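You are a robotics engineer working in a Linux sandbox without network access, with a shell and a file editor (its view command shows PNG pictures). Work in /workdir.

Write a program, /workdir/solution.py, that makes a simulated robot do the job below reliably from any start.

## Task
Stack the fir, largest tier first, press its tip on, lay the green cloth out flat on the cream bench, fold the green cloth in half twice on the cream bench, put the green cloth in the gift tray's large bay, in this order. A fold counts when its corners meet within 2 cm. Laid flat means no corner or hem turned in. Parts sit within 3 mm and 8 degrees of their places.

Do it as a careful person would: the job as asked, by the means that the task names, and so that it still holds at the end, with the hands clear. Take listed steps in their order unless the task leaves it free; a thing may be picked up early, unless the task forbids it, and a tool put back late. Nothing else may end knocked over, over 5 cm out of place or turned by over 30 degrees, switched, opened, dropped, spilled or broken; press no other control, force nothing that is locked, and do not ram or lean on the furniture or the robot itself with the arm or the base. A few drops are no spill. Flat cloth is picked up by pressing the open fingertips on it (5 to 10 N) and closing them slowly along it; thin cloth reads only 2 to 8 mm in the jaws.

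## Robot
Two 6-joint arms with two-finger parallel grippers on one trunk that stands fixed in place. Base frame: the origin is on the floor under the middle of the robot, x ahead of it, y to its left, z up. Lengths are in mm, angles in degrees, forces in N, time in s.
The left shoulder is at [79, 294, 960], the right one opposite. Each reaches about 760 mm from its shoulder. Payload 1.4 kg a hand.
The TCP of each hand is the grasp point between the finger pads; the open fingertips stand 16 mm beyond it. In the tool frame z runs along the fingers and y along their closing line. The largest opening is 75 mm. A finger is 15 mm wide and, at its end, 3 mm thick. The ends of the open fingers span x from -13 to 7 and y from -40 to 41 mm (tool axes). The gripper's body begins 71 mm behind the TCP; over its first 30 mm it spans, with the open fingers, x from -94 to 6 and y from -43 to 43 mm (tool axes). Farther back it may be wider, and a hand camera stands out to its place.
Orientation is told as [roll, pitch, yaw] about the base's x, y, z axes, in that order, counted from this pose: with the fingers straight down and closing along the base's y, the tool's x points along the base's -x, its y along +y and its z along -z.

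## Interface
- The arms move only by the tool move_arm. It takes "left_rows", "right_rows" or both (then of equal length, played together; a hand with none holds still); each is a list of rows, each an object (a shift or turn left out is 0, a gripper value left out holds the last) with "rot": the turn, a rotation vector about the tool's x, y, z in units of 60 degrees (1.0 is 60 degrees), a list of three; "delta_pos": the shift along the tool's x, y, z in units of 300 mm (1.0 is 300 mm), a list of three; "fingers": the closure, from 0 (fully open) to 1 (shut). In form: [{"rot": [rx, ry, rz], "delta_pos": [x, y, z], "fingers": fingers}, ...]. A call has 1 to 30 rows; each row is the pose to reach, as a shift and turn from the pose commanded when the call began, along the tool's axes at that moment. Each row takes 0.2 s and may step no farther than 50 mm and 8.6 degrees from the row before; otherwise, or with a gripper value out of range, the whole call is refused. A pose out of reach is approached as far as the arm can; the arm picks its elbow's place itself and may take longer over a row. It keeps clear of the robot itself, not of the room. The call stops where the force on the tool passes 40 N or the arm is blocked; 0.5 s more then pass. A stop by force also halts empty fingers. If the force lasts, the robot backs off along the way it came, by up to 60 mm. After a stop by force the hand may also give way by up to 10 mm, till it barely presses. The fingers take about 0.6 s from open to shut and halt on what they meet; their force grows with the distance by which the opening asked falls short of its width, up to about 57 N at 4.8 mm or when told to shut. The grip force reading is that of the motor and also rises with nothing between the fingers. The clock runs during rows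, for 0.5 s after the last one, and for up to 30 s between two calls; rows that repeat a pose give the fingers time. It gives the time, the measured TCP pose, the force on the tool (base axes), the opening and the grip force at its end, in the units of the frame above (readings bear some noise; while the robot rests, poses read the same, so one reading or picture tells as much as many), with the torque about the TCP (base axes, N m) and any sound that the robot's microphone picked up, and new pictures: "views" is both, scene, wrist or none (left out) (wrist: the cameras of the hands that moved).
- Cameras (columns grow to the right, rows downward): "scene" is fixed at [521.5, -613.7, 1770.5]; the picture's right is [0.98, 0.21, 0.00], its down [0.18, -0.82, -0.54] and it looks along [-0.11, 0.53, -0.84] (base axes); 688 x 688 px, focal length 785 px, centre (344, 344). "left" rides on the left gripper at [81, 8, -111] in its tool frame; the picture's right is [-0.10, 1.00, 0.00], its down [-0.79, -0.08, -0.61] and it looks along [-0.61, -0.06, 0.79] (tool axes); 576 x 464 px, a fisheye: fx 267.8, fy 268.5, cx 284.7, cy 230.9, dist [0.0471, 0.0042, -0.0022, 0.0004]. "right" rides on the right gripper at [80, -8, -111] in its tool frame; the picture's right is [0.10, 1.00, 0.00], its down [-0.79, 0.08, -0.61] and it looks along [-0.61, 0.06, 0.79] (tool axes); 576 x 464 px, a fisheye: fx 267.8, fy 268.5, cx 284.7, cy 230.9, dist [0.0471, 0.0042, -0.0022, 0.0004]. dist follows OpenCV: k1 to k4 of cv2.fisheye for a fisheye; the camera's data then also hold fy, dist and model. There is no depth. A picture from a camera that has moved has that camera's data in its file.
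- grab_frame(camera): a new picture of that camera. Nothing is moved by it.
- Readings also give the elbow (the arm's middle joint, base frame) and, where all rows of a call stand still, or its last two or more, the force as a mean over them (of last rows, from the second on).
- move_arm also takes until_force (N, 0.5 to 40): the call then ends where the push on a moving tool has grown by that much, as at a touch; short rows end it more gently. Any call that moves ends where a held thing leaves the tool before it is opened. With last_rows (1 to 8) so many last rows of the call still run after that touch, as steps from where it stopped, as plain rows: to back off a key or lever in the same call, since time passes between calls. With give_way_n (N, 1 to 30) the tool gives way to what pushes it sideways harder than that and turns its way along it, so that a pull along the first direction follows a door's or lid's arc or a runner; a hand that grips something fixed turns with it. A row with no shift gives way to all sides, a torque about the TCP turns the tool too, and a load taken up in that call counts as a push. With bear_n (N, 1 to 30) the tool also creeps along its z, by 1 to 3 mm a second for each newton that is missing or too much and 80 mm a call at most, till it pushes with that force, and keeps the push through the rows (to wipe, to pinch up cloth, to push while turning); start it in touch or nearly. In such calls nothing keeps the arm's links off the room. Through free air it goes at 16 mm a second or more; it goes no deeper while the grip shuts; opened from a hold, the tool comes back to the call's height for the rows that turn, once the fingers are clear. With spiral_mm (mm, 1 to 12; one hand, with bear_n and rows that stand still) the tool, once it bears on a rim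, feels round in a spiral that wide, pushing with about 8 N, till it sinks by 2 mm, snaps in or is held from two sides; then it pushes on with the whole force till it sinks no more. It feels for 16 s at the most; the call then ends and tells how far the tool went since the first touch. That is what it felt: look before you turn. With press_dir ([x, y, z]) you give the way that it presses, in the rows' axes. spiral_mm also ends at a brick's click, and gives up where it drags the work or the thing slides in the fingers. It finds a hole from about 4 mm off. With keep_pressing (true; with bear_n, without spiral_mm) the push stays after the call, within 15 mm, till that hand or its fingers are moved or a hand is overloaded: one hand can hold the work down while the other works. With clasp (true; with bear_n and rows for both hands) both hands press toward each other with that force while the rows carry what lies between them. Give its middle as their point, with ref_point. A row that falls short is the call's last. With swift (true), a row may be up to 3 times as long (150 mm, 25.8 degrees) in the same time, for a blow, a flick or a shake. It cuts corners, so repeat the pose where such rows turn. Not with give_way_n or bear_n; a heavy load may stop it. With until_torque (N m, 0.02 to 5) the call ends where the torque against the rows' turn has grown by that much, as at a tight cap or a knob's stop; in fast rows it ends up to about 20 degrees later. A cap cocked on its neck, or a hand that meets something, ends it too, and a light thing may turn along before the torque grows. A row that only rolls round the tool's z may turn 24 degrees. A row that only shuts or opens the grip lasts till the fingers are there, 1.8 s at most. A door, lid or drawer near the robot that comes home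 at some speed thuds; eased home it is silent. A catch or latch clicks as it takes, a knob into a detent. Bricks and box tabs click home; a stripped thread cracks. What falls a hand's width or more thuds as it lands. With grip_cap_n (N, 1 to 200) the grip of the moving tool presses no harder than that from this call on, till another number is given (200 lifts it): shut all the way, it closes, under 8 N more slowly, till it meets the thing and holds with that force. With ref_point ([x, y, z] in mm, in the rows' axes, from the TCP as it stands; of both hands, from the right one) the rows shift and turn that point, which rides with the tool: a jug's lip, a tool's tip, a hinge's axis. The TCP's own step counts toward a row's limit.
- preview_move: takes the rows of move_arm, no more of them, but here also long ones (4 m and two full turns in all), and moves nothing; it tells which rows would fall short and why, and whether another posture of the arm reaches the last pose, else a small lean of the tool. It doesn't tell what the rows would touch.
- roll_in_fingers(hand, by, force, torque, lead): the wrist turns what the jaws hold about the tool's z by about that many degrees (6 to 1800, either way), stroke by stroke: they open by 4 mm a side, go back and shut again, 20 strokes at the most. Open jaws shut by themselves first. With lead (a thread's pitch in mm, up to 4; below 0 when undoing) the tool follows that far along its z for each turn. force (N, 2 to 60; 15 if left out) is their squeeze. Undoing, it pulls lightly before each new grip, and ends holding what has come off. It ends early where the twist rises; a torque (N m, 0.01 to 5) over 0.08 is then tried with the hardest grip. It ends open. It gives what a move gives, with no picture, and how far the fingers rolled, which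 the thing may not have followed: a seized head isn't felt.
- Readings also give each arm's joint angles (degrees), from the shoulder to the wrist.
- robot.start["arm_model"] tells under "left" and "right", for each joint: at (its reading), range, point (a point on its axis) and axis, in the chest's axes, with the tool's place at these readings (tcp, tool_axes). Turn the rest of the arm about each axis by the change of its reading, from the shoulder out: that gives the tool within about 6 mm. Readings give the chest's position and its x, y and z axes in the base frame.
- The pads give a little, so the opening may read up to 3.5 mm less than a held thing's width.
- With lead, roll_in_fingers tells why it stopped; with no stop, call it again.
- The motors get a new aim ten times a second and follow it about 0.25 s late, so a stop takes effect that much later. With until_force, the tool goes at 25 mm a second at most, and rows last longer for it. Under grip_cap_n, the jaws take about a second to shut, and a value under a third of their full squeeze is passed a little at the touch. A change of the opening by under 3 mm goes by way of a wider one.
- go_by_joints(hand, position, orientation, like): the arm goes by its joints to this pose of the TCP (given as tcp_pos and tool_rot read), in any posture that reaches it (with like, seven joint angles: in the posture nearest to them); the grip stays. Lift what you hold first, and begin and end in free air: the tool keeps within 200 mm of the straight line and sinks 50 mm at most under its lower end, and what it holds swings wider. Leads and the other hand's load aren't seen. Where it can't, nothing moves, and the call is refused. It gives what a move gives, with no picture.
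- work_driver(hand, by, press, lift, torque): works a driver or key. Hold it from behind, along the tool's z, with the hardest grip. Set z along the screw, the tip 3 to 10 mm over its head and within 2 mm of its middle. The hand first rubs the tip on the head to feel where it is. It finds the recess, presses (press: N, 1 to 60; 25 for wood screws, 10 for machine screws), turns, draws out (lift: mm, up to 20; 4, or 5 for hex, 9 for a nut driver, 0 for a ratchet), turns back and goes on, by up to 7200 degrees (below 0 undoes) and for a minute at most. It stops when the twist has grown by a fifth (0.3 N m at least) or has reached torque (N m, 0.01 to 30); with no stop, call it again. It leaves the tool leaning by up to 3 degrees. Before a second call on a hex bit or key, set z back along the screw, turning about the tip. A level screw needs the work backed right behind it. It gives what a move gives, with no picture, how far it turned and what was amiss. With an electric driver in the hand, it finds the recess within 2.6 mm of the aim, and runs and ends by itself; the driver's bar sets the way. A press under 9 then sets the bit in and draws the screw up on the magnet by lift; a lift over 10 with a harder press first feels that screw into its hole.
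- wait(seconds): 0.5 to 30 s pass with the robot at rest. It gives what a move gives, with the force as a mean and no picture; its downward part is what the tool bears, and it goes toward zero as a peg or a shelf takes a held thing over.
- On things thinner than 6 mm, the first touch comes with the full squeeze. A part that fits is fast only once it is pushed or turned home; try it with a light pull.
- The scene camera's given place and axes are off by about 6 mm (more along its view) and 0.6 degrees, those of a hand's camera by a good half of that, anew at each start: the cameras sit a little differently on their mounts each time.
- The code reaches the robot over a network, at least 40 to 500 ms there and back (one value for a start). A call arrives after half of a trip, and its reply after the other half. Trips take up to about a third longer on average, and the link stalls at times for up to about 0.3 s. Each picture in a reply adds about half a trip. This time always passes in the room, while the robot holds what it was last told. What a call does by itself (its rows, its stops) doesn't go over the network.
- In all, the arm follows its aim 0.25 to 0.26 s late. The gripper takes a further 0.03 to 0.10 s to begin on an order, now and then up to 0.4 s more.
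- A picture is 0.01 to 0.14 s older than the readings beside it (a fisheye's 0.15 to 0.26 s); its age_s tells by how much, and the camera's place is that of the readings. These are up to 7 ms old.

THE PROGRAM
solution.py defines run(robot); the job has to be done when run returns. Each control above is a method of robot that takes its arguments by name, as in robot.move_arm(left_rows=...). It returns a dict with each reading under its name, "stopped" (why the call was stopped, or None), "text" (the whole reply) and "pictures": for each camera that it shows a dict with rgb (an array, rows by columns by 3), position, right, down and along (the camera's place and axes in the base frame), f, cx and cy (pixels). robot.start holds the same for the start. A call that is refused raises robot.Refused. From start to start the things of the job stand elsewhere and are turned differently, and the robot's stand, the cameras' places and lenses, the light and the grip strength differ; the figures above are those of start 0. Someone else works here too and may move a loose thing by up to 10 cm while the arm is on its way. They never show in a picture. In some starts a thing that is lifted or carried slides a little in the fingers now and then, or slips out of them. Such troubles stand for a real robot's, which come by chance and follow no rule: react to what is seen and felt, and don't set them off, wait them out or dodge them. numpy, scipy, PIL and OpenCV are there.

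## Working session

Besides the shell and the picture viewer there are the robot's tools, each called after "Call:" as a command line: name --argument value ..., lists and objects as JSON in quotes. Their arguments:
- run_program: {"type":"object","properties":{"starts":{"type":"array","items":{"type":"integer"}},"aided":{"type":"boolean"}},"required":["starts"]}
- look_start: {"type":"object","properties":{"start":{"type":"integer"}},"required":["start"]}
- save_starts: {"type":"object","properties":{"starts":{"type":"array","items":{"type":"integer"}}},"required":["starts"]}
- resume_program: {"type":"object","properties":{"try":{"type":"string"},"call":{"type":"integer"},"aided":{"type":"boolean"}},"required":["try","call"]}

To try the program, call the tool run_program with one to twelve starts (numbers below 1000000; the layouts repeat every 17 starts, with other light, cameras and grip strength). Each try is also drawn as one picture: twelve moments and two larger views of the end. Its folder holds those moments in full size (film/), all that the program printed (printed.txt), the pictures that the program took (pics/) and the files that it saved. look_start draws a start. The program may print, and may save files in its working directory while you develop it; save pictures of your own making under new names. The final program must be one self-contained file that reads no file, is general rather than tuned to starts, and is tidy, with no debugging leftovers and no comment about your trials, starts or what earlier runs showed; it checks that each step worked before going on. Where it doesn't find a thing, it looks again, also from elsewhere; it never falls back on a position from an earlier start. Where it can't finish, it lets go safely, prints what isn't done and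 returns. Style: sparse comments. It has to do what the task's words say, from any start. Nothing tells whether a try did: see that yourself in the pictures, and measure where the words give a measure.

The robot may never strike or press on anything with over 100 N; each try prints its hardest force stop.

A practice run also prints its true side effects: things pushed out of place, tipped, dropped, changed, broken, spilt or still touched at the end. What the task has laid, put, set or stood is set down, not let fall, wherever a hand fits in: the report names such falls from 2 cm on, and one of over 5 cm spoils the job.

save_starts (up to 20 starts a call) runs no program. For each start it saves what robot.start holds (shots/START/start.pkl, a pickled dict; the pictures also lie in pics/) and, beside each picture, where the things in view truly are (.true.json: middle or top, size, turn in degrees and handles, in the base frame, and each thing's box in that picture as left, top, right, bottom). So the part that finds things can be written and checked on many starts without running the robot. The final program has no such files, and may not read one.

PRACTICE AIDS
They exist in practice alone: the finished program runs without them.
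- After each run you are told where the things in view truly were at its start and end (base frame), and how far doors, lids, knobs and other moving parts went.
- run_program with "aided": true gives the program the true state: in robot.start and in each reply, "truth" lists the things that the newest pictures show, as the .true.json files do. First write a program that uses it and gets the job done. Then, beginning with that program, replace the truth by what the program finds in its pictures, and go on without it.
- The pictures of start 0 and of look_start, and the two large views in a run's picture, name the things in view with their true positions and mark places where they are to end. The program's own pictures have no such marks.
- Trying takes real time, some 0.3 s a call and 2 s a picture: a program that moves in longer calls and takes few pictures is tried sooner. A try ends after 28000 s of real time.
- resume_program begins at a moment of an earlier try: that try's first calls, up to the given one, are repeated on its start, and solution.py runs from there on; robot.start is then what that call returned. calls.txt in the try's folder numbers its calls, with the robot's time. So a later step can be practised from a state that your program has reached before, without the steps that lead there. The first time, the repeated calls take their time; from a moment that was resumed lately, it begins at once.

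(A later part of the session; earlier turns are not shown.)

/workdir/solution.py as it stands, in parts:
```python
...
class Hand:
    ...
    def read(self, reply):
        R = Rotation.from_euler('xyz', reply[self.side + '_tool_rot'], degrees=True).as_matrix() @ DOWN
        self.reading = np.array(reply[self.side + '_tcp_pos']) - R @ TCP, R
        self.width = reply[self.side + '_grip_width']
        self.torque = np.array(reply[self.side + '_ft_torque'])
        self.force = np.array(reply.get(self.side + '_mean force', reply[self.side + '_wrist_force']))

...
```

```bash
cd /workdir; sed -n 2000,2280p solution.py
```

```text
                self.shift(frame, goal + [0, 0, np.copysign(90, frame[2]) * (length > width)])
            elif self.pinch(plan[0], force):
                crease = self.carry(*plan[1])
                self.size, self.height = folded, 3.0
                self.look(ahead([*crease, 0], length / 4 - 10))
                return self.check_fold()
            else:
                force = min(force + 1, 13)
                self.look(self.sheet.frame)
            if self.sheet.flap()[0] > 25 or (np.tile(self.size, 2) - self.sheet.hems).max() > 13:
                self.flatten()
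        raise Failed('the hands cannot take hold of the cloth')

    def check_fold(self):
        """Layers that are askew or fall short show as an outline of the wrong size or with a corner missing."""
        if np.abs(self.sheet.measured - self.size).max() > 28 or self.sheet.flap()[0] > 40:
            raise Failed('the corners of the fold do not meet')
        self.size = self.sheet.size = self.sheet.measured

    def off_edge(self, point):
        """How far a point is beyond the bench's left edge."""
        return local(self.cell.bench, point)[1] - BENCH_SIZE[1] / 2

    def edge_grip(self, spot, yaw):
        """Position, slope and slant for the left hand where a line from a spot crosses the left edge, or None."""
        cell = self.cell
        p = at(spot + (self.off_edge(spot) - NIP_OFF_EDGE) * heading(yaw), BENCH_Z + 1)
        for slope, slant in itertools.product((20, 26, 32), (45, 52, 38)):
            R = bite(-90, slope, slant)
            balls = hand_balls(p, R, 60)
            if (all(slack('left', *cell.left.as_read(q, R)) > 3 and cell.clearance(cell.left, q, R, 60, alone=True) > 3
                    for q in (p, p + 30 * UP, at(p - 55 * R[:, 2], p[2])))
                    and block_gap(balls[norm(balls[:, :3] - p) > 45], (cell.bench, BENCH_SIZE, 0, BENCH_Z)) > 2):
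                return p, slope, slant
        return None

    def push(self, finger, goal):
        """Slide and turn the cloth under one finger, from one frame to another."""
        frames = stages(finger, (finger + 3 * goal) / 4, goal)
        ways = finger_ways(self.cell, [frames[:, :2]], frames[:, 2] - finger[2])
        if not ways:
            raise Failed('the cloth is out of reach')
        return self.tow(ways, frames, 5)

    def clamp(self, hand, tip, R, least):
        """Bring the upper finger down on the lower one, which stays at a point. Tells whether flat layers are held."""
        self.proceed({hand: [jaw_pose(tip, R, gap) for gap in np.linspace(hand.gap, 0, int(hand.gap / 5) + 1)[1:]]}, rest=3)
        return least < hand.width < 6

    def nip(self, p, R):
        """Scoop up what hangs over the edge with the left hand's lower finger, and clamp it."""
        cell, hand = self.cell, self.cell.left

        def way(*places):
            return [jaw_pose(p - at(out * unit(R[:2, 2]), -rise), R, 60) for out, rise in places]

        cell.travel(hand, *way((45, 40))[0], views='wrist')
        view = cell.glance(hand)
        if not self.still_there(view):
            return False
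        cell.follow({hand: way((62, 0), (55, -33), (3, -33))}, step=14, rest=1)
        cell.follow({hand: way((4, -20), (10, -9), (10, 1), (0, 1))}, step=7, rest=1)
        if self.clamp(hand, p + 2 * UP, R, 1.5):
            return True
        cell.follow({hand: way((0, 1), (3, -33), (55, -33), (55, 50))}, step=7)
        return False

    def take_end(self):
        """Slide the strip's left end out over the bench's edge and take both its layers."""
        for attempt in range(12):
            frame, _, corners = self.sheet.facing(-90)
            hem, across = unit(corners[3] - corners[2]), -NIP_OFF_HEM * perp(heading(frame[2]))
            if self.off_edge(corners[3]) < -5 or not attempt:
                length = norm(corners[3] - corners[2])
            spot = corners[2] + length * hem + across
            grip, short = self.edge_grip(spot, frame[2]), OVERHANG - self.off_edge(spot)
            if abs(frame[2] + 90) > 10 or not grip:
                self.shift(frame, np.array([440, min(frame[1], 150), -90]))
            elif abs(short) > 3 + attempt / 4:
                # A long tow straightens the strip, so it is measured again before its end goes out of sight.
                finger = ahead(frame, max(OVERHANG, OVERHANG - short) + 22 - length / 2)
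                self.push(finger, finger + [0, short - OVERHANG - 14 if short > 75 else short + np.sign(short), 0])
            elif self.nip(grip[0], bite(-90, *grip[1:])):
                return *grip, norm(grip[0][:2] - spot)
            else:
                self.look(self.sheet.frame)
        raise Failed('the cloth cannot be taken at the edge')

    def fold_over(self):
        """Take the strip's left end and lay it on its right end."""
        hand = self.cell.left
        p, slope, slant, inward = self.take_end()
        frame, size, corners = self.sheet.facing(-90)
        yaw = frame[2]
        # Steeper jaws take a deeper bite.
        q = at(place([*corners[2], yaw], [(20 - slope) / 2 - inward, -NIP_OFF_HEM - 4]), p[2])
        forward, span = unit(q - p), norm(q - p)
        knots = [(p + 0.13 * span * forward + 0.15 * span * UP, slope + 20), ((p + q) / 2 + 0.42 * span * UP, 90)]
        knots += [(q + a * forward + b * UP, angle) for a, b, angle in ((-27, 75, 130), (-5, 45, 140), (0, 14, 145))]
        way = [(spot, bite(yaw, angle, slant - 90 - yaw)) for spot, angle in knots]
        self.proceed({hand: way}, step=10, rest=2)
        q, R = way[-1]
        self.let_go(hand, [(q + a * forward + b * UP, R) for a, b in ((0, 4), (20, 6), (42, 10), (50, 70))], 16)
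        self.size, self.height = size * [0.5, 1] - [5, 0], 9.0
        self.look(ahead([*corners[1:3].mean(0), yaw], -self.size[0] / 2))
        self.check_fold()

    def let_go(self, hand, way, gap):
        """Open the jaws a little and draw them out from under the cloth."""
        self.proceed({hand: [(*pose, gap) for pose in tilted_way(hand, way)]}, step=10)

    def swing_round(self, frame, goals):
        """Draw the packet round to one of some goals under a finger, set where the bench's friction does not twist it."""
        mass, spots = self.sheet.spots(0, 15), self.sheet.spots(26, 8)
        crushing = np.maximum(45 - self.size[0] / 2 - local(frame, spots)[:, 0], 0)
        options = []
        for goal in goals:
            frames = arc(frame, goal)
            drag = unit(carried(mass, frames[:2])[:, 1] - mass)
            torque = np.abs(dot(mass - spots[:, None], perp(drag)).mean(1))
            cost = torque + crushing - 0.2 * (spots - mass.mean(0)) @ unit(drag.mean(0)) + 0.1 * norm(goal - goals.mean(0))
            options.append((cost.min(), spots[cost.argmin()], frames))
        for cost, spot, frames in sorted(options, key=lambda option: option[0]):
            ways = finger_ways(self.cell, [carried(spot, frames)], frames[:, 2] - frame[2])
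            if ways:
                return (frames[-1, 2] - frame[2]) * self.tow(ways, frames, 5)
        raise Failed('the cloth is out of reach')

    @staticmethod
    def crease_way(nose, slope):
        """The right hand before the bulge, under it, lifting it, and shut on it."""
        entry, rise = max(slope, 28), max(35 - slope, 5)
        return [jaw_pose(at(ahead(nose, s), BENCH_Z + z), bite(nose[2], angle, CREASE_SLANT, 90), gap) for s, z, angle, gap in
                ((-16, 3, entry, 55), (CREASE_BITE, 3, entry, 55), (CREASE_BITE, rise, slope, 55), (CREASE_BITE, rise, slope, 0))]

    def take_crease(self, nose, slope):
        """Lift the bulge of the second crease on the right hand's lower finger, and clamp it."""
        cell, hand = self.cell, self.cell.right
        way = self.crease_way(nose, slope)
        if not self.approach({hand: way[0]}):
            return False
        offset = (cell.press({hand: way[0][:2]}, 2)[hand][0] - way[0][0]) * UP
        before, under, lifted, shut = ((p + offset, R, gap) for p, R, gap in way)
        self.proceed({hand: [before, before, under, under, under, lifted]}, step=3, swing=3)
        if self.clamp(hand, *shut[:2], 1.1):
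            return True
        cell.follow({hand: [lifted, under, before, (before[0] + HOVER * UP, before[1])]}, step=7)
        return False

    def haul(self, nose, slope, bay):
        """Draw the packet low over the rim, so that it never hangs, and let go of it on the bay's floor."""
        hand = self.cell.right
        start, aside = local(bay, hand.pose[0])
        rim, end = BAY_SIZE / 2, CREASE_BITE - self.size[0] / 2 - 9
        way = []
        for s in np.linspace(start, end, 21)[1:]:
            share = np.interp(s, [rim, start], [0, 1])
            z = np.interp(s, [end, end + 40, rim - 50, rim + 30, start - 30, start], [23, 41, 52, 52, 25, 18])
            way.append((at(place(bay, [s, share ** 2 * (aside + 24) - 24]), BENCH_Z + z),
                        bite(bay[2] + share * (nose[2] - bay[2]), np.interp(s, [end, end + 60, start - 120, start], [66, 60, 50, slope]), CREASE_SLANT, 90)))
        way = tilted_way(hand, way)
        self.proceed({hand: way}, step=12, rest=2)
        self.let_go(hand, [(at(ahead(bay, end - back), BENCH_Z + z), way[-1][1]) for back, z in ((0, 24), (13, 40), (25, 63), (30, 100))], 24)

    def pack(self):
        """Turn the packet's second crease toward the tray, take it there and draw it into the large bay."""
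        cell = self.cell
        bay, yaw, slope = np.array([*place(cell.tray, BAY_CENTRE), cell.tray[2] + 90]), -90.0, 17.0
        for _ in range(10):
            if np.abs(local(bay, self.sheet.outline)).max() < BAY_SIZE / 2 + 7:
                return self.check_fold()
            frame, _, corners = self.sheet.facing(yaw)
            # Toward the first crease the bulge's inner loop lies close to its outer one.
            nose, yaw = at(corners[[0, 3]].mean(0) - 20 * perp(heading(frame[2])), frame[2]), frame[2]
            distance, aside = local(bay, nose)
            if distance < 30:
                self.push(ahead(nose, 45), at(place(bay, [40 - self.size[0] / 2, -24]), bay[2]))
            elif not (abs(yaw - bay[2]) < 20 and distance > 190 and abs(aside + 20) < 70
                      and all(cell.right.reaches(*pose[:2]) and cell.clearance(cell.right, *pose, alone=True) > 8 for pose in self.crease_way(nose, slope))):
                halfway = abs(yaw - bay[2]) > 110
                spots = place(bay, grid([405, -50], [470 + 40 * halfway, 31], 20).reshape(-1, 2))
                yaw += self.swing_round(frame, at(spots, bay[2] + halfway * (yaw - bay[2]) / 2))
            elif self.take_crease(nose, slope):
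                self.haul(nose, slope, bay)
                self.look(bay)
            else:
                # Steeper jaws reach farther over the bulge, but draw its upper layers along.
                slope = min(slope + 8, 60)
                self.look(self.sheet.frame)
        raise Failed('the cloth is not in the bay')

    def approach(self, poses):
        """Bring the hands over some poses (position, rotation, gap). Tells whether they see the cloth where it was."""
        cell = self.cell
        cell.make_way(cell.other(next(iter(poses))))
        for hand, (p, R, gap) in poses.items():
            cell.warm_up(hand)
            if not cell.travel(hand, p + HOVER * UP, R, gap, views='wrist'):
                return False
            view = cell.glance(hand)
            if not self.still_there(view):
                return False
        return True

    def leave(self, hands):
        self.cell.follow({hand: tilted_way(hand, [(at(hand.pose[0], BENCH_Z + z), hand.pose[1]) for z in (5, 20, 35, 50)])[1:]
                          for hand in hands}, step=16)

    def pinch(self, poses, force):
        """Gather a ridge of cloth in each hand."""
        if not self.approach({hand: (*pose, PINCH_GAP) for hand, pose in poses.items()}):
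            return False
        aims = self.cell.press(poses, force)
        # Unless both fingertips bear alike, one drags the cloth along and the ridge forms off the middle.
        for _ in range(5):
            torques = {hand: hand.torque @ R[:, 0] for hand, (_, R) in aims.items()}
            if max(map(abs, torques.values())) < 0.08:
                break
            aims = {hand: (p, R @ turn([2.5 * torques[hand], 0, 0])) for hand, (p, R) in aims.items()}
            self.cell.follow({hand: [hand.pushing(*pose, force)] for hand, pose in aims.items()}, rest=2)
        # The hands draw apart a little, so that the ridge between them forms taut and straight.
        middle = np.mean([p for p, _ in poses.values()], 0)
        self.proceed({hand: [(*hand.pushing(p + 3 * t * unit(p - middle), R, force), (1 - t) * PINCH_GAP) for t in np.arange(1, 9) / 8]
                      for hand, (p, R) in aims.items()}, rest=1)
        if all(hand.width > HELD_WIDTH for hand in poses):
            return True
        self.proceed({hand: [(p + 5 * UP, R), (p + 5 * UP, R, 25)] for hand, (p, R) in poses.items()}, rest=1)
        self.leave(poses)
        return False

    def proceed(self, ways, **options):
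        """Follow some ways, going on after a stop or two. Tells whether the hands got to their ends."""
        for _ in range(3):
            if self.cell.follow(ways, **options):
                return True
            done = np.argmin(np.sum([[norm(p - hand.pose[0]) + sum(abs(g - hand.width) for g in gap) for p, _, *gap in way]
                                     for hand, way in ways.items()], 0))
            ways = {hand: way[min(done + 1, len(way) - 1):] for hand, way in ways.items()}
        return False

    def carry(self, up, down, away):
        """Hoist the pinched cloth, lay it down and let go. Returns where its crease lies."""
        self.proceed(up, step=24, rest=4)
        self.proceed(down, step=16, rest=1)
        ends = {hand: way[-1] for hand, way in down.items()}
        self.proceed({hand: [(p + (2 + 8 * abs(R[2, 1])) * UP, R, 16)] for hand, (p, R) in ends.items()}, rest=2)
        self.proceed(away, step=10)
        return np.mean([p[:2] for p, _ in ends.values()], 0)


def withdraw(cell):
    """Set down whatever the hands hold and take them clear of the bench."""
    for hand in cell.hands:
        try:
            p, R = hand.pose
            if hand.gap < 1 and hand.width > HELD_WIDTH:
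                cell.glide(hand, at(p, BENCH_Z + 6), R, step=10, until_force=15)
                cell.grip(hand, min(hand.width + 20, 75))
            hand.load = 0.0
            cell.make_way(hand)
        except cell.robot.Refused as refusal:
            print(f'The {hand.side} hand could not withdraw: {refusal}')


def run(robot):
    cell = Cell(robot)
    cloth = Cloth(cell)
    steps = [('find the bench', cell.learn_room), ('stack the fir and press its tip on', Fir(cell).build),
             ('lay the cloth flat', cloth.flatten), ('fold it once', cloth.fold_hanging),
             ('fold it again', cloth.fold_over), ('put it in the large bay', cloth.pack)]
    try:
        while steps:
            steps[0][1]()
            steps.pop(0)
    except (Failed, robot.Refused) as reason:
        print(f'Stopped, since {reason}. Not done: {", ".join(name for name, _ in steps)}.')
    withdraw(cell)
```

```bash
cd /workdir; tail -3 src/e_fir.py | cat -A | cut -c1-80; head -3 src/f_shape.py; head -3 src/g_strokes.py; tail -3 src/f_shape.py | cut -c1-60
python3 - <<'E'
import ast,re,collections
s=open('solution.py').read(); t=ast.parse(s)
words=collections.Counter(re.findall(r'[A-Za-z_]\w*',s))
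for n in ast.walk(t):
    if isinstance(n,(ast.FunctionDef,ast.ClassDef)) and words[n.name]<2: print('unused def',n.name)
for n in t.body:
    if isinstance(n,ast.Assign):
        for m in ast.walk(n.targets[0]):
            if isinstance(m,ast.Name) and words[m.id]<2: print('unused const',m.id)
    if isinstance(n,(ast.Import,ast.ImportFrom)):
        for a in n.names:
            if words[a.asname or a.name]<2: print('unused import',a.name)
for f in ast.walk(t):
    if isinstance(f,ast.FunctionDef):
        st={m.id for m in ast.walk(f) if isinstance(m,ast.Name) and isinstance(m.ctx,ast.Store)}|{a.arg for a in f.args.args}
        ld={m.id for m in ast.walk(f) if isinstance(m,ast.Name) and isinstance(m.ctx,ast.Load)}
        u=st-ld-{'_','self'}
        if u: print(f.name,u)
st={m.attr for m in ast.walk(t) if isinstance(m,ast.Attribute) and isinstance(m.ctx,ast.Store)}
ld={m.attr for m in ast.walk(t) if isinstance(m,ast.Attribute) and isinstance(m.ctx,ast.Load)}
print(st-ld)
E
```

```text
        hand.load = 0.0$
        cell.follow({hand: [(p - 20 * R[:, 2] + 5 * UP, R), (p + 50 * UP, R)]}, 
        return spot$
# ------------------------------------------------------- the cloth's shape

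CLOTH_SIZE = np.array([374.0, 298.0])
# ------------------------------------------------------ hands on the cloth

HOVER = 40.0
        return fits[norm(shifts) < 20].max() >= 0.9 * fits.m


set()
```

```bash
cd /workdir; printf '\n\n' >> src/e_fir.py; dev/build.sh final; cp solution.py dev/final_v28.py
```

```text
2278 solution.py
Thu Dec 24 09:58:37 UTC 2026
```

Call:
run_program --starts '[276,277,278,279,280,281,282,283,284,285,286,287]'

```text
start 276: the program ran to its end; ended at 594 s after 261 calls; force stops 0; side effects: none; picture: runs/072_start276/film.png
truly, at the start (base frame, mm): largest fir tier middle [334.0, -164.0, 748.0], turned -70.0 degrees; large fir tier middle [597.0, -58.0, 748.0], turned 154.0 degrees; middle fir tier middle [245.0, -145.0, 748.0], turned 63.0 degrees; small fir tier middle [486.0, -80.0, 748.0], turned 93.0 degrees; smallest fir tier middle [414.0, -61.0, 748.0], turned -105.0 degrees; fir tip middle [256.0, -76.0, 755.0], turned 159.0 degrees; green cloth middle [432.0, 202.0, 742.0], its own corners [[277.0, 347.0, 741.0], [506.0, 171.0, 742.0], [609.0, 76.0, 741.0], [483.0, 227.0, 741.0]], 65% lying open; cream bench top [457.0, -45.0, 740.0], turned -90.0 degrees; gift tray's large bay top [432.0, -340.0, 745.0], turned -90.0 degrees; fir tree foot middle [267.0, -290.0, 809.0], turned -90.0 degrees; gift tray middle [382.0, -340.0, 755.0], turned -90.0 degrees
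truly, at the end (base frame, mm): largest fir tier middle [266.0, -292.0, 787.0], turned -103.0 degrees; large fir tier middle [266.0, -292.0, 804.0], turned 72.0 degrees; middle fir tier middle [265.0, -292.0, 821.0], turned 36.0 degrees; small fir tier middle [265.0, -292.0, 838.0], turned 18.0 degrees; smallest fir tier middle [265.0, -292.0, 855.0], turned -168.0 degrees; fir tip middle [265.0, -292.0, 880.0], turned 121.0 degrees; green cloth middle [437.0, -334.0, 748.0], its own corners [[362.0, -248.0, 746.0], [360.0, -249.0, 746.0], [368.0, -246.0, 748.0], [364.0, -251.0, 749.0]], 27% lying open; cream bench top [457.0, -45.0, 740.0], turned -90.0 degrees; gift tray's large bay top [432.0, -340.0, 745.0], turned -90.0 degrees; fir tree foot middle [265.0, -292.0, 809.0], turned -90.0 degrees; gift tray middle [382.0, -340.0, 755.0], turned -90.0 degrees

start 277: the program ran to its end; ended at 536 s after 241 calls; force stops 0; side effects: none; picture: runs/072_start277/film.png
truly, at the start (base frame, mm): largest fir tier middle [279.0, -166.0, 748.0], turned -103.0 degrees; large fir tier middle [584.0, -195.0, 748.0], turned -146.0 degrees; middle fir tier middle [373.0, -122.0, 748.0], turned 84.0 degrees; small fir tier middle [365.0, -205.0, 748.0], turned 163.0 degrees; smallest fir tier middle [511.0, -167.0, 748.0], turned 164.0 degrees; fir tip middle [296.0, -99.0, 755.0], turned 82.0 degrees; green cloth middle [413.0, 158.0, 742.0], its own corners [[284.0, 326.0, 741.0], [481.0, 115.0, 742.0], [568.0, 4.0, 741.0], [464.0, 179.0, 741.0]], 64% lying open; cream bench top [457.0, -95.0, 740.0], turned -90.0 degrees; gift tray's large bay top [432.0, -390.0, 745.0], turned -90.0 degrees; fir tree foot middle [267.0, -340.0, 809.0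], turned -90.0 degrees; gift tray middle [382.0, -390.0, 755.0], turned -90.0 degrees
truly, at the end (base frame, mm): largest fir tier middle [268.0, -340.0, 787.0], turned -147.0 degrees; large fir tier middle [268.0, -340.0, 804.0], turned 131.0 degrees; middle fir tier middle [268.0, -340.0, 821.0], turned 44.0 degrees; small fir tier middle [268.0, -340.0, 838.0], turned 134.0 degrees; smallest fir tier middle [268.0, -340.0, 855.0], turned 96.0 degrees; fir tip middle [268.0, -340.0, 880.0], turned 28.0 degrees; green cloth middle [440.0, -389.0, 748.0], its own corners [[373.0, -295.0, 746.0], [372.0, -296.0, 746.0], [376.0, -297.0, 749.0], [373.0, -302.0, 749.0]], 27% lying open; cream bench top [457.0, -95.0, 740.0], turned -90.0 degrees; gift tray's large bay top [432.0, -390.0, 745.0], turned -90.0 degrees; fir tree foot middle [268.0, -340.0, 809.0], turned -90.0 degrees; gift tray middle [382.0, -390.0, 755.0], turned -90.0 degrees

start 278: the program ran to its end; ended at 568 s after 250 calls; force stops 0; side effects: none; picture: runs/072_start278/film.png
truly, at the start (base frame, mm): largest fir tier middle [322.0, -98.0, 748.0], turned 154.0 degrees; large fir tier middle [421.0, -122.0, 748.0], turned -50.0 degrees; middle fir tier middle [262.0, -177.0, 748.0], turned -172.0 degrees; small fir tier middle [394.0, -227.0, 748.0], turned 60.0 degrees; smallest fir tier middle [479.0, -220.0, 748.0], turned 55.0 degrees; fir tip middle [537.0, -111.0, 755.0], turned -38.0 degrees; green cloth middle [386.0, 126.0, 742.0], its own corners [[197.0, 222.0, 741.0], [466.0, 116.0, 742.0], [591.0, 53.0, 741.0], [427.0, 164.0, 741.0]], 65% lying open; cream bench top [457.0, -95.0, 740.0], turned -90.0 degrees; gift tray's large bay top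 [432.0, -390.0, 745.0], turned -90.0 degrees; fir tree foot middle [267.0, -340.0, 809.0], turned -90.0 degrees; gift tray middle [382.0, -390.0, 755.0], turned -90.0 degrees
truly, at the end (base frame, mm): largest fir tier middle [266.0, -343.0, 787.0], turned 107.0 degrees; large fir tier middle [266.0, -342.0, 804.0], turned -107.0 degrees; middle fir tier middle [266.0, -342.0, 821.0], turned 146.0 degrees; small fir tier middle [266.0, -342.0, 838.0], turned 37.0 degrees; smallest fir tier middle [266.0, -342.0, 855.0], turned -6.0 degrees; fir tip middle [266.0, -342.0, 880.0], turned -112.0 degrees; green cloth middle [444.0, -385.0, 748.0], its own corners [[377.0, -290.0, 746.0], [375.0, -293.0, 746.0], [382.0, -292.0, 748.0], [376.0, -300.0, 753.0]], 27% lying open; cream bench top [457.0, -95.0, 740.0], turned -90.0 degrees; gift tray's large bay top [432.0, -390.0, 745.0], turned -90.0 degrees; fir tree foot middle [266.0, -342.0, 809.0], turned -90.0 degrees; gift tray middle [382.0, -390.0, 755.0], turned -90.0 degrees

start 279: the program ran to its end; ended at 679 s after 314 calls; force stops 0; side effects: none; picture: runs/072_start279/film.png
truly, at the start (base frame, mm): largest fir tier middle [641.0, -30.0, 748.0], turned -56.0 degrees; large fir tier middle [544.0, 17.0, 748.0], turned 99.0 degrees; middle fir tier middle [354.0, -75.0, 748.0], turned 154.0 degrees; small fir tier middle [446.0, 55.0, 748.0], turned 50.0 degrees; smallest fir tier middle [513.0, -57.0, 748.0], turned 66.0 degrees; fir tip middle [325.0, 54.0, 755.0], turned -18.0 degrees; green cloth middle [519.0, 316.0, 742.0], its own corners [[353.0, 448.0, 741.0], [595.0, 290.0, 742.0], [705.0, 203.0, 741.0], [567.0, 345.0, 741.0]], 65% lying open; cream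 bench top [557.0, 55.0, 740.0], turned -90.0 degrees; gift tray's large bay top [532.0, -240.0, 745.0], turned -90.0 degrees; fir tree foot middle [367.0, -190.0, 809.0], turned -90.0 degrees; gift tray middle [482.0, -240.0, 755.0], turned -90.0 degrees
truly, at the end (base frame, mm): largest fir tier middle [368.0, -190.0, 787.0], turned -99.0 degrees; large fir tier middle [368.0, -190.0, 804.0], turned 56.0 degrees; middle fir tier middle [368.0, -190.0, 821.0], turned 146.0 degrees; small fir tier middle [368.0, -190.0, 838.0], turned -15.0 degrees; smallest fir tier middle [368.0, -190.0, 855.0], turned 17.0 degrees; fir tip middle [368.0, -190.0, 879.0], turned -67.0 degrees; green cloth middle [538.0, -224.0, 748.0], its own corners [[473.0, -129.0, 755.0], [472.0, -129.0, 756.0], [478.0, -129.0, 756.0], [472.0, -140.0, 754.0]], 27% lying open; cream bench top [557.0, 55.0, 740.0], turned -90.0 degrees; gift tray's large bay top [532.0, -240.0, 745.0], turned -90.0 degrees; fir tree foot middle [368.0, -190.0, 809.0], turned -90.0 degrees; gift tray middle [482.0, -240.0, 755.0], turned -90.0 degrees

start 280: the program ran to its end; ended at 578 s after 254 calls; force stops 0; side effects: none; picture: runs/072_start280/film.png
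truly, at the start (base frame, mm): largest fir tier middle [301.0, -116.0, 748.0], turned -109.0 degrees; large fir tier middle [508.0, -49.0, 748.0], turned 95.0 degrees; middle fir tier middle [414.0, -72.0, 748.0], turned 128.0 degrees; small fir tier middle [339.0, 7.0, 748.0], turned 163.0 degrees; smallest fir tier middle [234.0, -13.0, 748.0], turned -100.0 degrees; fir tip middle [421.0, -3.0, 755.0], turned -134.0 degrees; green cloth middle [438.0, 216.0, 742.0], its own corners [[271.0, 347.0, 741.0], [514.0, 191.0, 742.0], [626.0, 105.0, 741.0], [486.0, 245.0, 741.0]], 65% lying open; cream bench top [457.0, 5.0, 740.0], turned -90.0 degrees; gift tray's large bay top [432.0, -290.0, 745.0], turned -90.0 degrees; fir tree foot middle [267.0, -240.0, 809.0], turned -90.0 degrees; gift tray middle [382.0, -290.0, 755.0], turned -90.0 degrees
truly, at the end (base frame, mm): largest fir tier middle [267.0, -240.0, 787.0], turned -119.0 degrees; large fir tier middle [268.0, -240.0, 804.0], turned -118.0 degrees; middle fir tier middle [268.0, -240.0, 821.0], turned 113.0 degrees; small fir tier middle [268.0, -240.0, 838.0], turned 102.0 degrees; smallest fir tier middle [268.0, -240.0, 855.0], turned -50.0 degrees; fir tip middle [267.0, -240.0, 880.0], turned 164.0 degrees; green cloth middle [443.0, -289.0, 748.0], its own corners [[378.0, -192.0, 746.0], [376.0, -194.0, 746.0], [379.0, -197.0, 747.0], [375.0, -202.0, 749.0]], 27% lying open; cream bench top [457.0, 5.0, 740.0], turned -90.0 degrees; gift tray's large bay top [432.0, -290.0, 745.0], turned -90.0 degrees; fir tree foot middle [267.0, -240.0, 809.0], turned -90.0 degrees; gift tray middle [382.0, -290.0, 755.0], turned -90.0 degrees

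start 281: the program ran to its end; ended at 663 s after 279 calls; force stops 0; side effects: none; picture: runs/072_start281/film.png
truly, at the start (base frame, mm): largest fir tier middle [274.0, -114.0, 748.0], turned -19.0 degrees; large fir tier middle [567.0, -85.0, 748.0], turned 95.0 degrees; middle fir tier middle [229.0, 69.0, 748.0], turned -93.0 degrees; small fir tier middle [452.0, -54.0, 748.0], turned 97.0 degrees; smallest fir tier middle [372.0, -100.0, 748.0], turned 77.0 degrees; fir tip middle [452.0, 3.0, 755.0], turned 105.0 degrees; green cloth middle [462.0, 218.0, 742.0], its own corners [[297.0, 351.0, 741.0], [538.0, 192.0, 742.0], [648.0, 104.0, 741.0], [511.0, 246.0, 741.0]], 65% lying open; cream bench top [507.0, 5.0, 740.0], turned -90.0 degrees; gift tray's large bay top [482.0, -290.0, 745.0], turned -90.0 degrees; fir tree foot middle [317.0, -240.0, 809.0], turned -90.0 degrees; gift tray middle [432.0, -290.0, 755.0], turned -90.0 degrees
truly, at the end (base frame, mm): largest fir tier middle [315.0, -242.0, 787.0], turned -34.0 degrees; large fir tier middle [316.0, -243.0, 804.0], turned 47.0 degrees; middle fir tier middle [316.0, -243.0, 821.0], turned -13.0 degrees; small fir tier middle [316.0, -242.0, 838.0], turned 52.0 degrees; smallest fir tier middle [316.0, -243.0, 855.0], turned 59.0 degrees; fir tip middle [316.0, -242.0, 880.0], turned 46.0 degrees; green cloth middle [490.0, -287.0, 748.0], its own corners [[423.0, -191.0, 746.0], [420.0, -195.0, 746.0], [427.0, -196.0, 747.0], [422.0, -201.0, 752.0]], 27% lying open; cream bench top [507.0, 5.0, 740.0], turned -90.0 degrees; gift tray's large bay top [482.0, -290.0, 745.0], turned -90.0 degrees; fir tree foot middle [316.0, -242.0, 809.0], turned -90.0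 degrees; gift tray middle [432.0, -290.0, 755.0], turned -90.0 degrees

start 282: the program ran to its end; ended at 669 s after 298 calls; force stops 0; side effects: none; picture: runs/072_start282/film.png
truly, at the start (base frame, mm): largest fir tier middle [305.0, -36.0, 748.0], turned -11.0 degrees; large fir tier middle [604.0, 63.0, 748.0], turned 107.0 degrees; middle fir tier middle [206.0, 28.0, 748.0], turned -92.0 degrees; small fir tier middle [394.0, 55.0, 748.0], turned -117.0 degrees; smallest fir tier middle [381.0, -61.0, 748.0], turned 118.0 degrees; fir tip middle [279.0, 42.0, 755.0], turned 130.0 degrees; green cloth middle [427.0, 270.0, 742.0], its own corners [[229.0, 348.0, 741.0], [507.0, 268.0, 742.0], [638.0, 217.0, 741.0], [465.0, 310.0, 741.0]], 65% lying open; cream bench top [457.0, 55.0, 740.0], turned -90.0 degrees; gift tray's large bay top [432.0, -240.0, 745.0], turned -90.0 degrees; fir tree foot middle [267.0, -190.0, 809.0], turned -90.0 degrees; gift tray middle [382.0, -240.0, 755.0], turned -90.0 degrees
truly, at the end (base frame, mm): largest fir tier middle [268.0, -191.0, 787.0], turned -51.0 degrees; large fir tier middle [268.0, -191.0, 804.0], turned 35.0 degrees; middle fir tier middle [268.0, -190.0, 821.0], turned -22.0 degrees; small fir tier middle [268.0, -190.0, 838.0], turned -178.0 degrees; smallest fir tier middle [268.0, -190.0, 855.0], turned 90.0 degrees; fir tip middle [268.0, -190.0, 879.0], turned 101.0 degrees; green cloth middle [442.0, -240.0, 748.0], its own corners [[377.0, -144.0, 746.0], [375.0, -145.0, 746.0], [379.0, -147.0, 747.0], [373.0, -154.0, 749.0]], 27% lying open; cream bench top [457.0, 55.0, 740.0], turned -90.0 degrees; gift tray's large bay top [432.0, -240.0, 745.0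], turned -90.0 degrees; fir tree foot middle [268.0, -190.0, 809.0], turned -90.0 degrees; gift tray middle [382.0, -240.0, 755.0], turned -90.0 degrees

start 283: the program ran to its end; ended at 600 s after 270 calls; force stops 0; side effects: none; picture: runs/072_start283/film.png
truly, at the start (base frame, mm): largest fir tier middle [266.0, -36.0, 748.0], turned 132.0 degrees; large fir tier middle [360.0, -103.0, 748.0], turned -87.0 degrees; middle fir tier middle [615.0, -72.0, 748.0], turned 130.0 degrees; small fir tier middle [507.0, -109.0, 748.0], turned -55.0 degrees; smallest fir tier middle [513.0, -31.0, 748.0], turned 56.0 degrees; fir tip middle [370.0, -17.0, 755.0], turned 168.0 degrees; green cloth middle [514.0, 241.0, 742.0], its own corners [[328.0, 344.0, 741.0], [593.0, 229.0, 742.0], [717.0, 161.0, 741.0], [556.0, 278.0, 741.0]], 65% lying open; cream bench top [507.0, 5.0, 740.0], turned -90.0 degrees; gift tray's large bay top [482.0, -290.0, 745.0], turned -90.0 degrees; fir tree foot middle [317.0, -240.0, 809.0], turned -90.0 degrees; gift tray middle [432.0, -290.0, 755.0], turned -90.0 degrees
truly, at the end (base frame, mm): largest fir tier middle [318.0, -242.0, 787.0], turned 92.0 degrees; large fir tier middle [318.0, -242.0, 804.0], turned -134.0 degrees; middle fir tier middle [318.0, -242.0, 821.0], turned 19.0 degrees; small fir tier middle [317.0, -242.0, 838.0], turned -102.0 degrees; smallest fir tier middle [317.0, -242.0, 855.0], turned -21.0 degrees; fir tip middle [318.0, -241.0, 880.0], turned 119.0 degrees; green cloth middle [489.0, -287.0, 748.0], its own corners [[423.0, -192.0, 746.0], [421.0, -195.0, 746.0], [426.0, -194.0, 748.0], [421.0, -202.0, 749.0]], 27% lying open; cream bench top [507.0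, 5.0, 740.0], turned -90.0 degrees; gift tray's large bay top [482.0, -290.0, 745.0], turned -90.0 degrees; fir tree foot middle [317.0, -241.0, 809.0], turned -90.0 degrees; gift tray middle [432.0, -290.0, 755.0], turned -90.0 degrees

start 284: the program ran to its end; ended at 603 s after 269 calls; force stops 0; side effects: none; picture: runs/072_start284/film.png
truly, at the start (base frame, mm): largest fir tier middle [412.0, -43.0, 748.0], turned 80.0 degrees; large fir tier middle [508.0, -81.0, 748.0], turned 107.0 degrees; middle fir tier middle [310.0, -87.0, 748.0], turned -36.0 degrees; small fir tier middle [646.0, -115.0, 748.0], turned -69.0 degrees; smallest fir tier middle [495.0, 1.0, 748.0], turned 158.0 degrees; fir tip middle [341.0, -5.0, 755.0], turned 101.0 degrees; green cloth middle [459.0, 219.0, 742.0], its own corners [[281.0, 335.0, 741.0], [537.0, 201.0, 742.0], [656.0, 125.0, 741.0], [504.0, 253.0, 741.0]], 65% lying open; cream bench top [507.0, 5.0, 740.0], turned -90.0 degrees; gift tray's large bay top [482.0, -290.0, 745.0], turned -90.0 degrees; fir tree foot middle [317.0, -240.0, 809.0], turned -90.0 degrees; gift tray middle [432.0, -290.0, 755.0], turned -90.0 degrees
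truly, at the end (base frame, mm): largest fir tier middle [318.0, -241.0, 787.0], turned -4.0 degrees; large fir tier middle [318.0, -241.0, 804.0], turned 44.0 degrees; middle fir tier middle [317.0, -240.0, 821.0], turned -34.0 degrees; small fir tier middle [317.0, -240.0, 838.0], turned -175.0 degrees; smallest fir tier middle [317.0, -241.0, 855.0], turned 75.0 degrees; fir tip middle [317.0, -240.0, 880.0], turned 39.0 degrees; green cloth middle [490.0, -287.0, 748.0], its own corners [[425.0, -193.0, 746.0], [422.0, -193.0, 746.0], [425.0, -196.0, 748.0], [421.0, -203.0, 750.0]], 27% lying open; cream bench top [507.0, 5.0, 740.0], turned -90.0 degrees; gift tray's large bay top [482.0, -290.0, 745.0], turned -90.0 degrees; fir tree foot middle [317.0, -240.0, 809.0], turned -90.0 degrees; gift tray middle [432.0, -290.0, 755.0], turned -90.0 degrees

start 285: the program ran to its end; ended at 635 s after 254 calls; force stops 0; side effects: none; picture: runs/072_start285/film.png
truly, at the start (base frame, mm): largest fir tier middle [333.0, -121.0, 748.0], turned -88.0 degrees; large fir tier middle [541.0, -78.0, 748.0], turned 85.0 degrees; middle fir tier middle [263.0, -8.0, 748.0], turned -1.0 degrees; small fir tier middle [352.0, -41.0, 748.0], turned 48.0 degrees; smallest fir tier middle [480.0, 8.0, 748.0], turned 116.0 degrees; fir tip middle [393.0, -120.0, 755.0], turned 9.0 degrees; green cloth middle [378.0, 235.0, 742.0], its own corners [[210.0, 365.0, 741.0], [454.0, 210.0, 742.0], [566.0, 125.0, 741.0], [426.0, 264.0, 741.0]], 65% lying open; cream bench top [457.0, 5.0, 740.0], turned -90.0 degrees; gift tray's large bay top [432.0, -290.0, 745.0], turned -90.0 degrees; fir tree foot middle [267.0, -240.0, 809.0], turned -90.0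 degrees; gift tray middle [382.0, -290.0, 755.0], turned -90.0 degrees
truly, at the end (base frame, mm): largest fir tier middle [267.0, -240.0, 787.0], turned -161.0 degrees; large fir tier middle [267.0, -239.0, 804.0], turned 22.0 degrees; middle fir tier middle [267.0, -240.0, 821.0], turned -40.0 degrees; small fir tier middle [267.0, -239.0, 838.0], turned 12.0 degrees; smallest fir tier middle [267.0, -240.0, 855.0], turned 36.0 degrees; fir tip middle [267.0, -239.0, 879.0], turned 0.0 degrees; green cloth middle [428.0, -282.0, 748.0], its own corners [[350.0, -199.0, 746.0], [348.0, -200.0, 746.0], [353.0, -198.0, 748.0], [349.0, -205.0, 749.0]], 27% lying open; cream bench top [457.0, 5.0, 740.0], turned -90.0 degrees; gift tray's large bay top [432.0, -290.0, 745.0], turned -90.0 degrees; fir tree foot middle [267.0, -240.0, 809.0], turned -90.0 degrees; gift tray middle [382.0, -290.0, 755.0], turned -90.0 degrees

start 286: the program ran to its end; ended at 598 s after 290 calls; force stops 0; side effects: none; picture: runs/072_start286/film.png
truly, at the start (base frame, mm): largest fir tier middle [437.0, -62.0, 748.0], turned 166.0 degrees; large fir tier middle [665.0, -67.0, 748.0], turned 126.0 degrees; middle fir tier middle [244.0, -120.0, 748.0], turned 87.0 degrees; small fir tier middle [312.0, -40.0, 748.0], turned 161.0 degrees; smallest fir tier middle [513.0, -63.0, 748.0], turned 153.0 degrees; fir tip middle [573.0, -62.0, 755.0], turned -71.0 degrees; green cloth middle [457.0, 208.0, 742.0], its own corners [[320.0, 371.0, 741.0], [526.0, 168.0, 742.0], [617.0, 61.0, 741.0], [509.0, 228.0, 741.0]], 64% lying open; cream bench top [507.0, 5.0, 740.0], turned -90.0 degrees; gift tray's large bay top [482.0, -290.0, 745.0],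 turned -90.0 degrees; fir tree foot middle [317.0, -240.0, 809.0], turned -90.0 degrees; gift tray middle [432.0, -290.0, 755.0], turned -90.0 degrees
truly, at the end (base frame, mm): largest fir tier middle [317.0, -240.0, 787.0], turned 117.0 degrees; large fir tier middle [316.0, -240.0, 804.0], turned 80.0 degrees; middle fir tier middle [317.0, -241.0, 821.0], turned 83.0 degrees; small fir tier middle [317.0, -240.0, 838.0], turned 128.0 degrees; smallest fir tier middle [317.0, -240.0, 855.0], turned 89.0 degrees; fir tip middle [317.0, -240.0, 879.0], turned -163.0 degrees; green cloth middle [489.0, -289.0, 748.0], its own corners [[420.0, -194.0, 746.0], [419.0, -196.0, 746.0], [426.0, -196.0, 748.0], [421.0, -205.0, 752.0]], 27% lying open; cream bench top [507.0, 5.0, 740.0], turned -90.0 degrees; gift tray's large bay top [482.0, -290.0, 745.0], turned -90.0 degrees; fir tree foot middle [317.0, -240.0, 809.0], turned -90.0 degrees; gift tray middle [432.0, -290.0, 755.0], turned -90.0 degrees

start 287: the program ran to its end; ended at 700 s after 315 calls; force stops 0; side effects: none; picture: runs/072_start287/film.png
truly, at the start (base frame, mm): largest fir tier middle [401.0, -59.0, 748.0], turned -110.0 degrees; large fir tier middle [649.0, 43.0, 748.0], turned -144.0 degrees; middle fir tier middle [311.0, -34.0, 748.0], turned 90.0 degrees; small fir tier middle [550.0, 18.0, 748.0], turned -8.0 degrees; smallest fir tier middle [448.0, 33.0, 748.0], turned 122.0 degrees; fir tip middle [616.0, -72.0, 755.0], turned -136.0 degrees; green cloth middle [543.0, 252.0, 742.0], its own corners [[352.0, 344.0, 741.0], [623.0, 245.0, 742.0], [750.0, 185.0, 741.0], [583.0, 292.0, 741.0]], 65% lying open; cream bench top [557.0, 55.0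, 740.0], turned -90.0 degrees; gift tray's large bay top [532.0, -240.0, 745.0], turned -90.0 degrees; fir tree foot middle [367.0, -190.0, 809.0], turned -90.0 degrees; gift tray middle [482.0, -240.0, 755.0], turned -90.0 degrees
truly, at the end (base frame, mm): largest fir tier middle [368.0, -190.0, 787.0], turned -96.0 degrees; large fir tier middle [368.0, -190.0, 804.0], turned 151.0 degrees; middle fir tier middle [368.0, -190.0, 821.0], turned 82.0 degrees; small fir tier middle [367.0, -190.0, 838.0], turned 7.0 degrees; smallest fir tier middle [368.0, -190.0, 855.0], turned 60.0 degrees; fir tip middle [368.0, -190.0, 880.0], turned 169.0 degrees; green cloth middle [539.0, -240.0, 748.0], its own corners [[471.0, -147.0, 746.0], [470.0, -148.0, 746.0], [474.0, -148.0, 748.0], [469.0, -154.0, 749.0]], 27% lying open; cream bench top [557.0, 55.0, 740.0], turned -90.0 degrees; gift tray's large bay top [532.0, -240.0, 745.0], turned -90.0 degrees; fir tree foot middle [367.0, -190.0, 809.0], turned -90.0 degrees; gift tray middle [482.0, -240.0, 755.0], turned -90.0 degrees
```

```bash
cd /workdir; cat runs/072_start*/printed.txt; ls runs/072_start279 runs/072_start279/pics | head -120; cat dev/pics.py
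```

```text
runs/072_start279:
calls.txt
film
film.png
pics
printed.txt
solution.py

runs/072_start279/pics:
000_left.json
000_left.png
000_right.json
000_right.png
000_scene.json
000_scene.png
003_scene.json
003_scene.png
006_right.json
006_right.png
007_right.json
007_right.png
008_right.json
008_right.png
026_right.json
026_right.png
040_right.json
040_right.png
042_right.json
042_right.png
053_scene.json
053_scene.png
054_right.json
054_right.png
056_right.json
056_right.png
071_right.json
071_right.png
082_right.json
082_right.png
084_right.json
084_right.png
096_scene.json
096_scene.png
097_right.json
097_right.png
107_right.json
107_right.png
109_right.json
109_right.png
119_scene.json
119_scene.png
120_right.json
120_right.png
130_right.json
130_right.png
132_right.json
132_right.png
144_scene.json
144_scene.png
145_right.json
145_right.png
157_right.json
157_right.png
158_right.json
158_right.png
169_scene.json
169_scene.png
170_right.json
170_right.png
179_right.json
179_right.png
180_right.json
180_right.png
195_scene.json
195_scene.png
196_scene.json
196_scene.png
197_scene.json
197_scene.png
198_left.json
198_left.png
199_left.json
199_left.png
200_left.json
200_left.png
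210_scene.json
210_scene.png
211_left.json
211_left.png
212_right.json
212_right.png
221_scene.json
221_scene.png
222_right.json
222_right.png
223_left.json
223_left.png
239_scene.json
239_scene.png
240_right.json
240_right.png
241_left.json
241_left.png
253_scene.json
253_scene.png
254_right.json
254_right.png
255_left.json
255_left.png
269_scene.json
269_scene.png
270_left.json
270_left.png
271_right.json
271_right.png
289_scene.json
289_scene.png
290_left.json
290_left.png
299_scene.json
# pics.py RUN:START SIZE COLS name[@x,y,half] ... : top-down views of the pictures of an unaided run (green patch centred)
from lib import *
import json
r,s=sys.argv[1].split(':'); d=f'/workdir/runs/{int(r):03d}_start{s}/pics/'; W=int(sys.argv[2]); ims=[]
for a in sys.argv[4:]:
    f=glob.glob(d+a+'_*.png')[0]; im=cv2.imread(f); g=im.astype(float); m=np.uint8((g[...,1]-g[...,2])/(g.sum(2)/3+10)>.15)
    m=cv2.morphologyEx(m,cv2.MORPH_CLOSE,np.ones((9,9))); c=max(cv2.findContours(m,cv2.RETR_EXTERNAL,cv2.CHAIN_APPROX_NONE)[0],key=cv2.contourArea)
    x,y,w,h=cv2.boundingRect(c); n=int(max(w,h)*1.15+10)
    im=cv2.resize(cv2.getRectSubPix(im,(n,n),(x+w/2,y+h/2)),(W,W),interpolation=cv2.INTER_CUBIC); cv2.putText(im,f.split('/')[-1],(3,12),0,.45,(0,0,255),1); ims.append(im)
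sheet(ims,int(sys.argv[3]))
```

View /workdir/runs/072_start279/film.png

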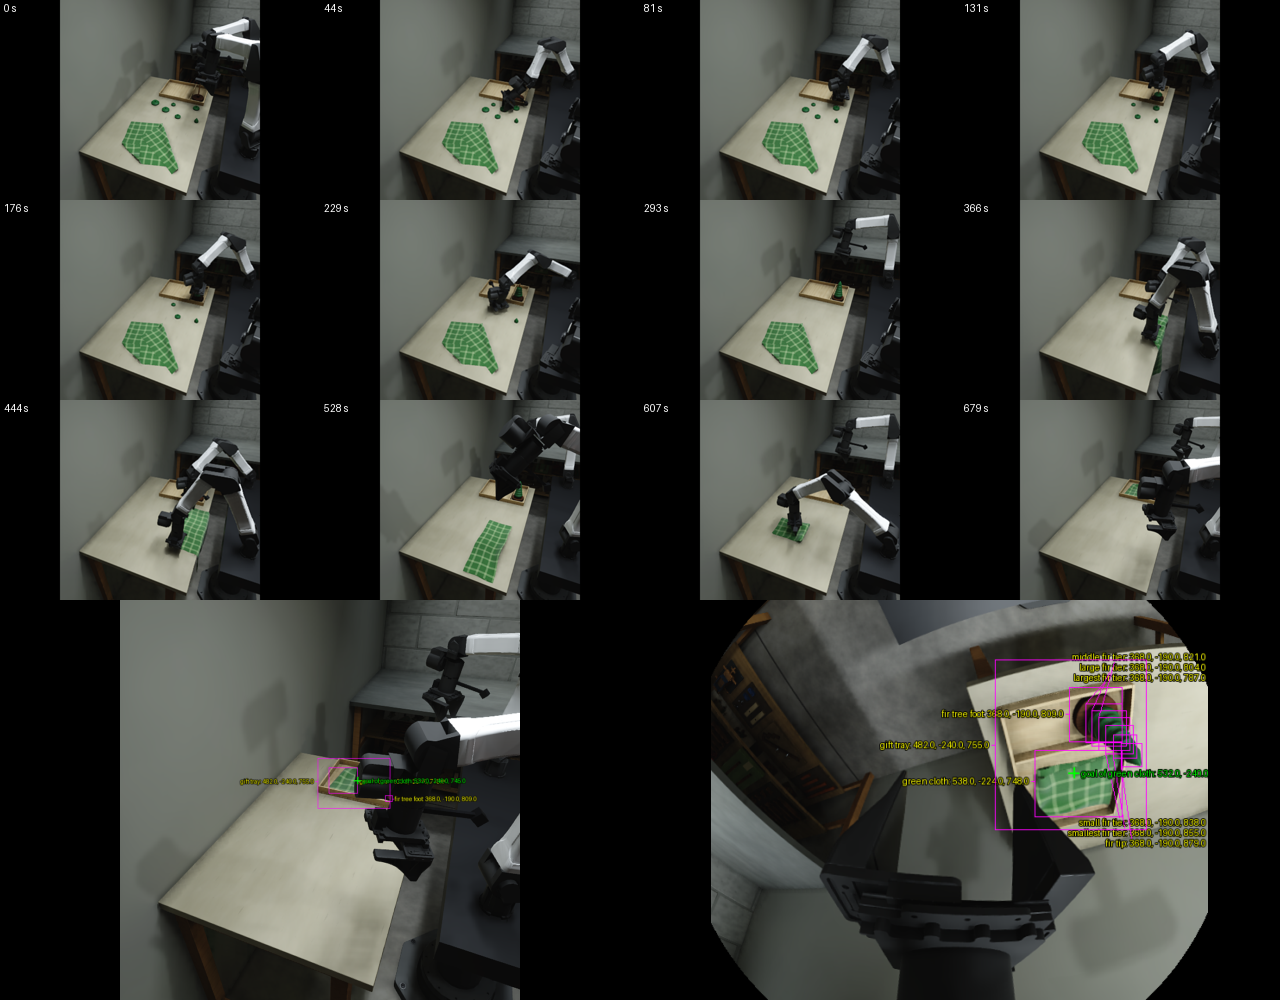

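```bash
cd /workdir; cat dev/lib.py | head -60; cat runs/072_start279/pics/269_scene.json; ls runs/072_start279/pics | grep png | tail -22; tail -60 runs/072_start279/calls.txt | cut -c1-150
```

```text
import glob,pickle,json,sys,time
for _f in sorted(glob.glob(__import__('os').environ.get('SRC','/workdir/src')+'/[a-y]_*.py')): exec(compile(open(_f).read(),_f,'exec'))
np.set_printoptions(precision=1, suppress=True, linewidth=200)
def load(s):
    d=pickle.load(open(f'/workdir/shots/{s}/start.pkl','rb'))
    t={o['name']:o for o in json.load(open(f'/workdir/shots/{s}/pics/000_scene.true.json'))['things']}
    return d,t
def rundir(n): n=str(n).split(':'); return glob.glob(f'/workdir/runs/{int(n[0]):03d}_*'+(f'start{n[1]}' if n[1:] else ''))[0]
def loadlog(n): return pickle.load(open(rundir(n)+'/log.pkl','rb'))
def show(view,pts=(),scale=2,crop=None,gamma=1):
    im=cv2.resize((255*(view.rgb[...,::-1]/255)**gamma).astype(np.uint8),None,fx=scale,fy=scale,interpolation=cv2.INTER_CUBIC)
    for k,P in enumerate(pts):
        P=np.atleast_2d(P)
        for q in (view.project(P) if P.shape[-1]==3 else P): cv2.circle(im,tuple(np.int32((q+0.5)*scale)),1,[(0,0,255),(255,0,255),(0,255,255),(255,255,0)][k%4],-1)
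    if crop is not None: x0,y0,x1,y1=[int(scale*int(c)) for c in crop]; im=im[y0:y1,x0:x1]
    return im
def sheet(ims,cols,name='a'):
    H=max(i.shape[0] for i in ims); W=max(i.shape[1] for i in ims)
    ims=[cv2.copyMakeBorder(i,0,H-i.shape[0],0,W-i.shape[1],0) for i in ims]
    while len(ims)%cols: ims.append(0*ims[0])
    cv2.imwrite(f'/workdir/dev/{name}.jpg',np.vstack([np.hstack(ims[i:i+cols]) for i in range(0,len(ims),cols)]))
def trueview(s,pic=None):
    d,t=load(s); v=View(pic or d['pictures']['scene']); b=np.array([*t['cream bench']['top'][:2],0]); g=np.array([*t['gift tray']['centre'][:2],0])
    P,B=room_edges(b,g,local(g,v.t))
    def draw(x): w=v.moved(x,v.t); return w.project(P),w.normals(P,B)
    x,_,m=fit_edges(v.grey,v.blind,draw,np.diag(np.square([10,10,10,.5,.5,.5])),25)
    return v.moved(x,v.t)
VERB=[0]
def say(*a):
    if VERB[0]: print(*a)
def stash(*a,**k): pass
def step(*a): say(*a)
def trace(*a): pass
def loadstash(n): return pickle.load(open(rundir(n)+'/stash.pkl','rb'))
def stview(log,st,cam=None):
    pics=log[st['call']][2]['pictures']; cam=cam or ('scene' if st.get('hand') is None else min((c for c in pics if c!='scene'),key=lambda c:norm(np.array(pics[c]['position'])-st['t'])))
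    v=View(pics[cam]).posed(st['t'],st['R']); v.hand=st.get('hand'); v.blind=np.unpackbits(st['blind'])[:v.blind.size].reshape(v.blind.shape)>0
    return v

{"position": [237.8, 887.8, 1473.5], "right": [-0.9277, -0.3732, 0.0], "down": [-0.2167, 0.5386, -0.8143], "along": [0.3039, -0.7554, -0.5805], "f": 598.3, "cx": 344.0, "cy": 344.0, "age_s": 0.026}241_left.png
253_scene.png
254_right.png
255_left.png
269_scene.png
270_left.png
271_right.png
289_scene.png
290_left.png
299_scene.png
300_left.png
307_scene.png
308_left.png
315_left.png
317_left.png
326_left.png
327_left.png
336_left.png
337_left.png
342_left.png
344_right.png
353_right.png
255 515.5 s move_arm
256 516.8 s move_arm
257 519.4 s move_arm
258 521.7 s move_arm
259 523.2 s move_arm
260 524.8 s move_arm
261 527.8 s move_arm
262 528.0 s grab_frame
263 532.0 s move_arm
264 534.0 s move_arm
265 535.5 s move_arm
266 536.9 s move_arm
267 539.0 s move_arm
268 540.6 s move_arm
269 543.0 s move_arm
270 543.2 s grab_frame
271 547.3 s move_arm
272 550.7 s move_arm
273 553.2 s move_arm
274 557.0 s move_arm
275 563.8 s move_arm
276 568.3 s move_arm
277 571.4 s move_arm
278 576.4 s move_arm
279 581.1 s move_arm
280 583.1 s move_arm
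281 584.6 s move_arm
282 585.9 s move_arm
283 588.3 s move_arm
284 590.6 s move_arm
285 593.0 s move_arm
286 594.9 s move_arm
287 596.5 s move_arm
288 599.1 s move_arm
289 605.2 s move_arm
290 607.2 s move_arm
291 608.8 s move_arm
292 611.1 s move_arm
293 613.5 s move_arm
294 615.8 s move_arm
295 617.3 s move_arm
296 618.9 s move_arm
297 621.6 s move_arm
298 625.0 s move_arm
299 627.0 s move_arm
300 628.8 s move_arm
301 631.3 s move_arm
302 632.9 s move_arm
303 635.5 s move_arm
304 638.8 s move_arm
305 643.0 s move_arm
306 645.0 s move_arm
307 646.7 s move_arm
308 652.3 s move_arm
309 655.8 s move_arm
310 662.7 s move_arm
311 666.2 s move_arm
312 669.4 s move_arm
313 674.0 s move_arm
314 679.0 s move_arm
```

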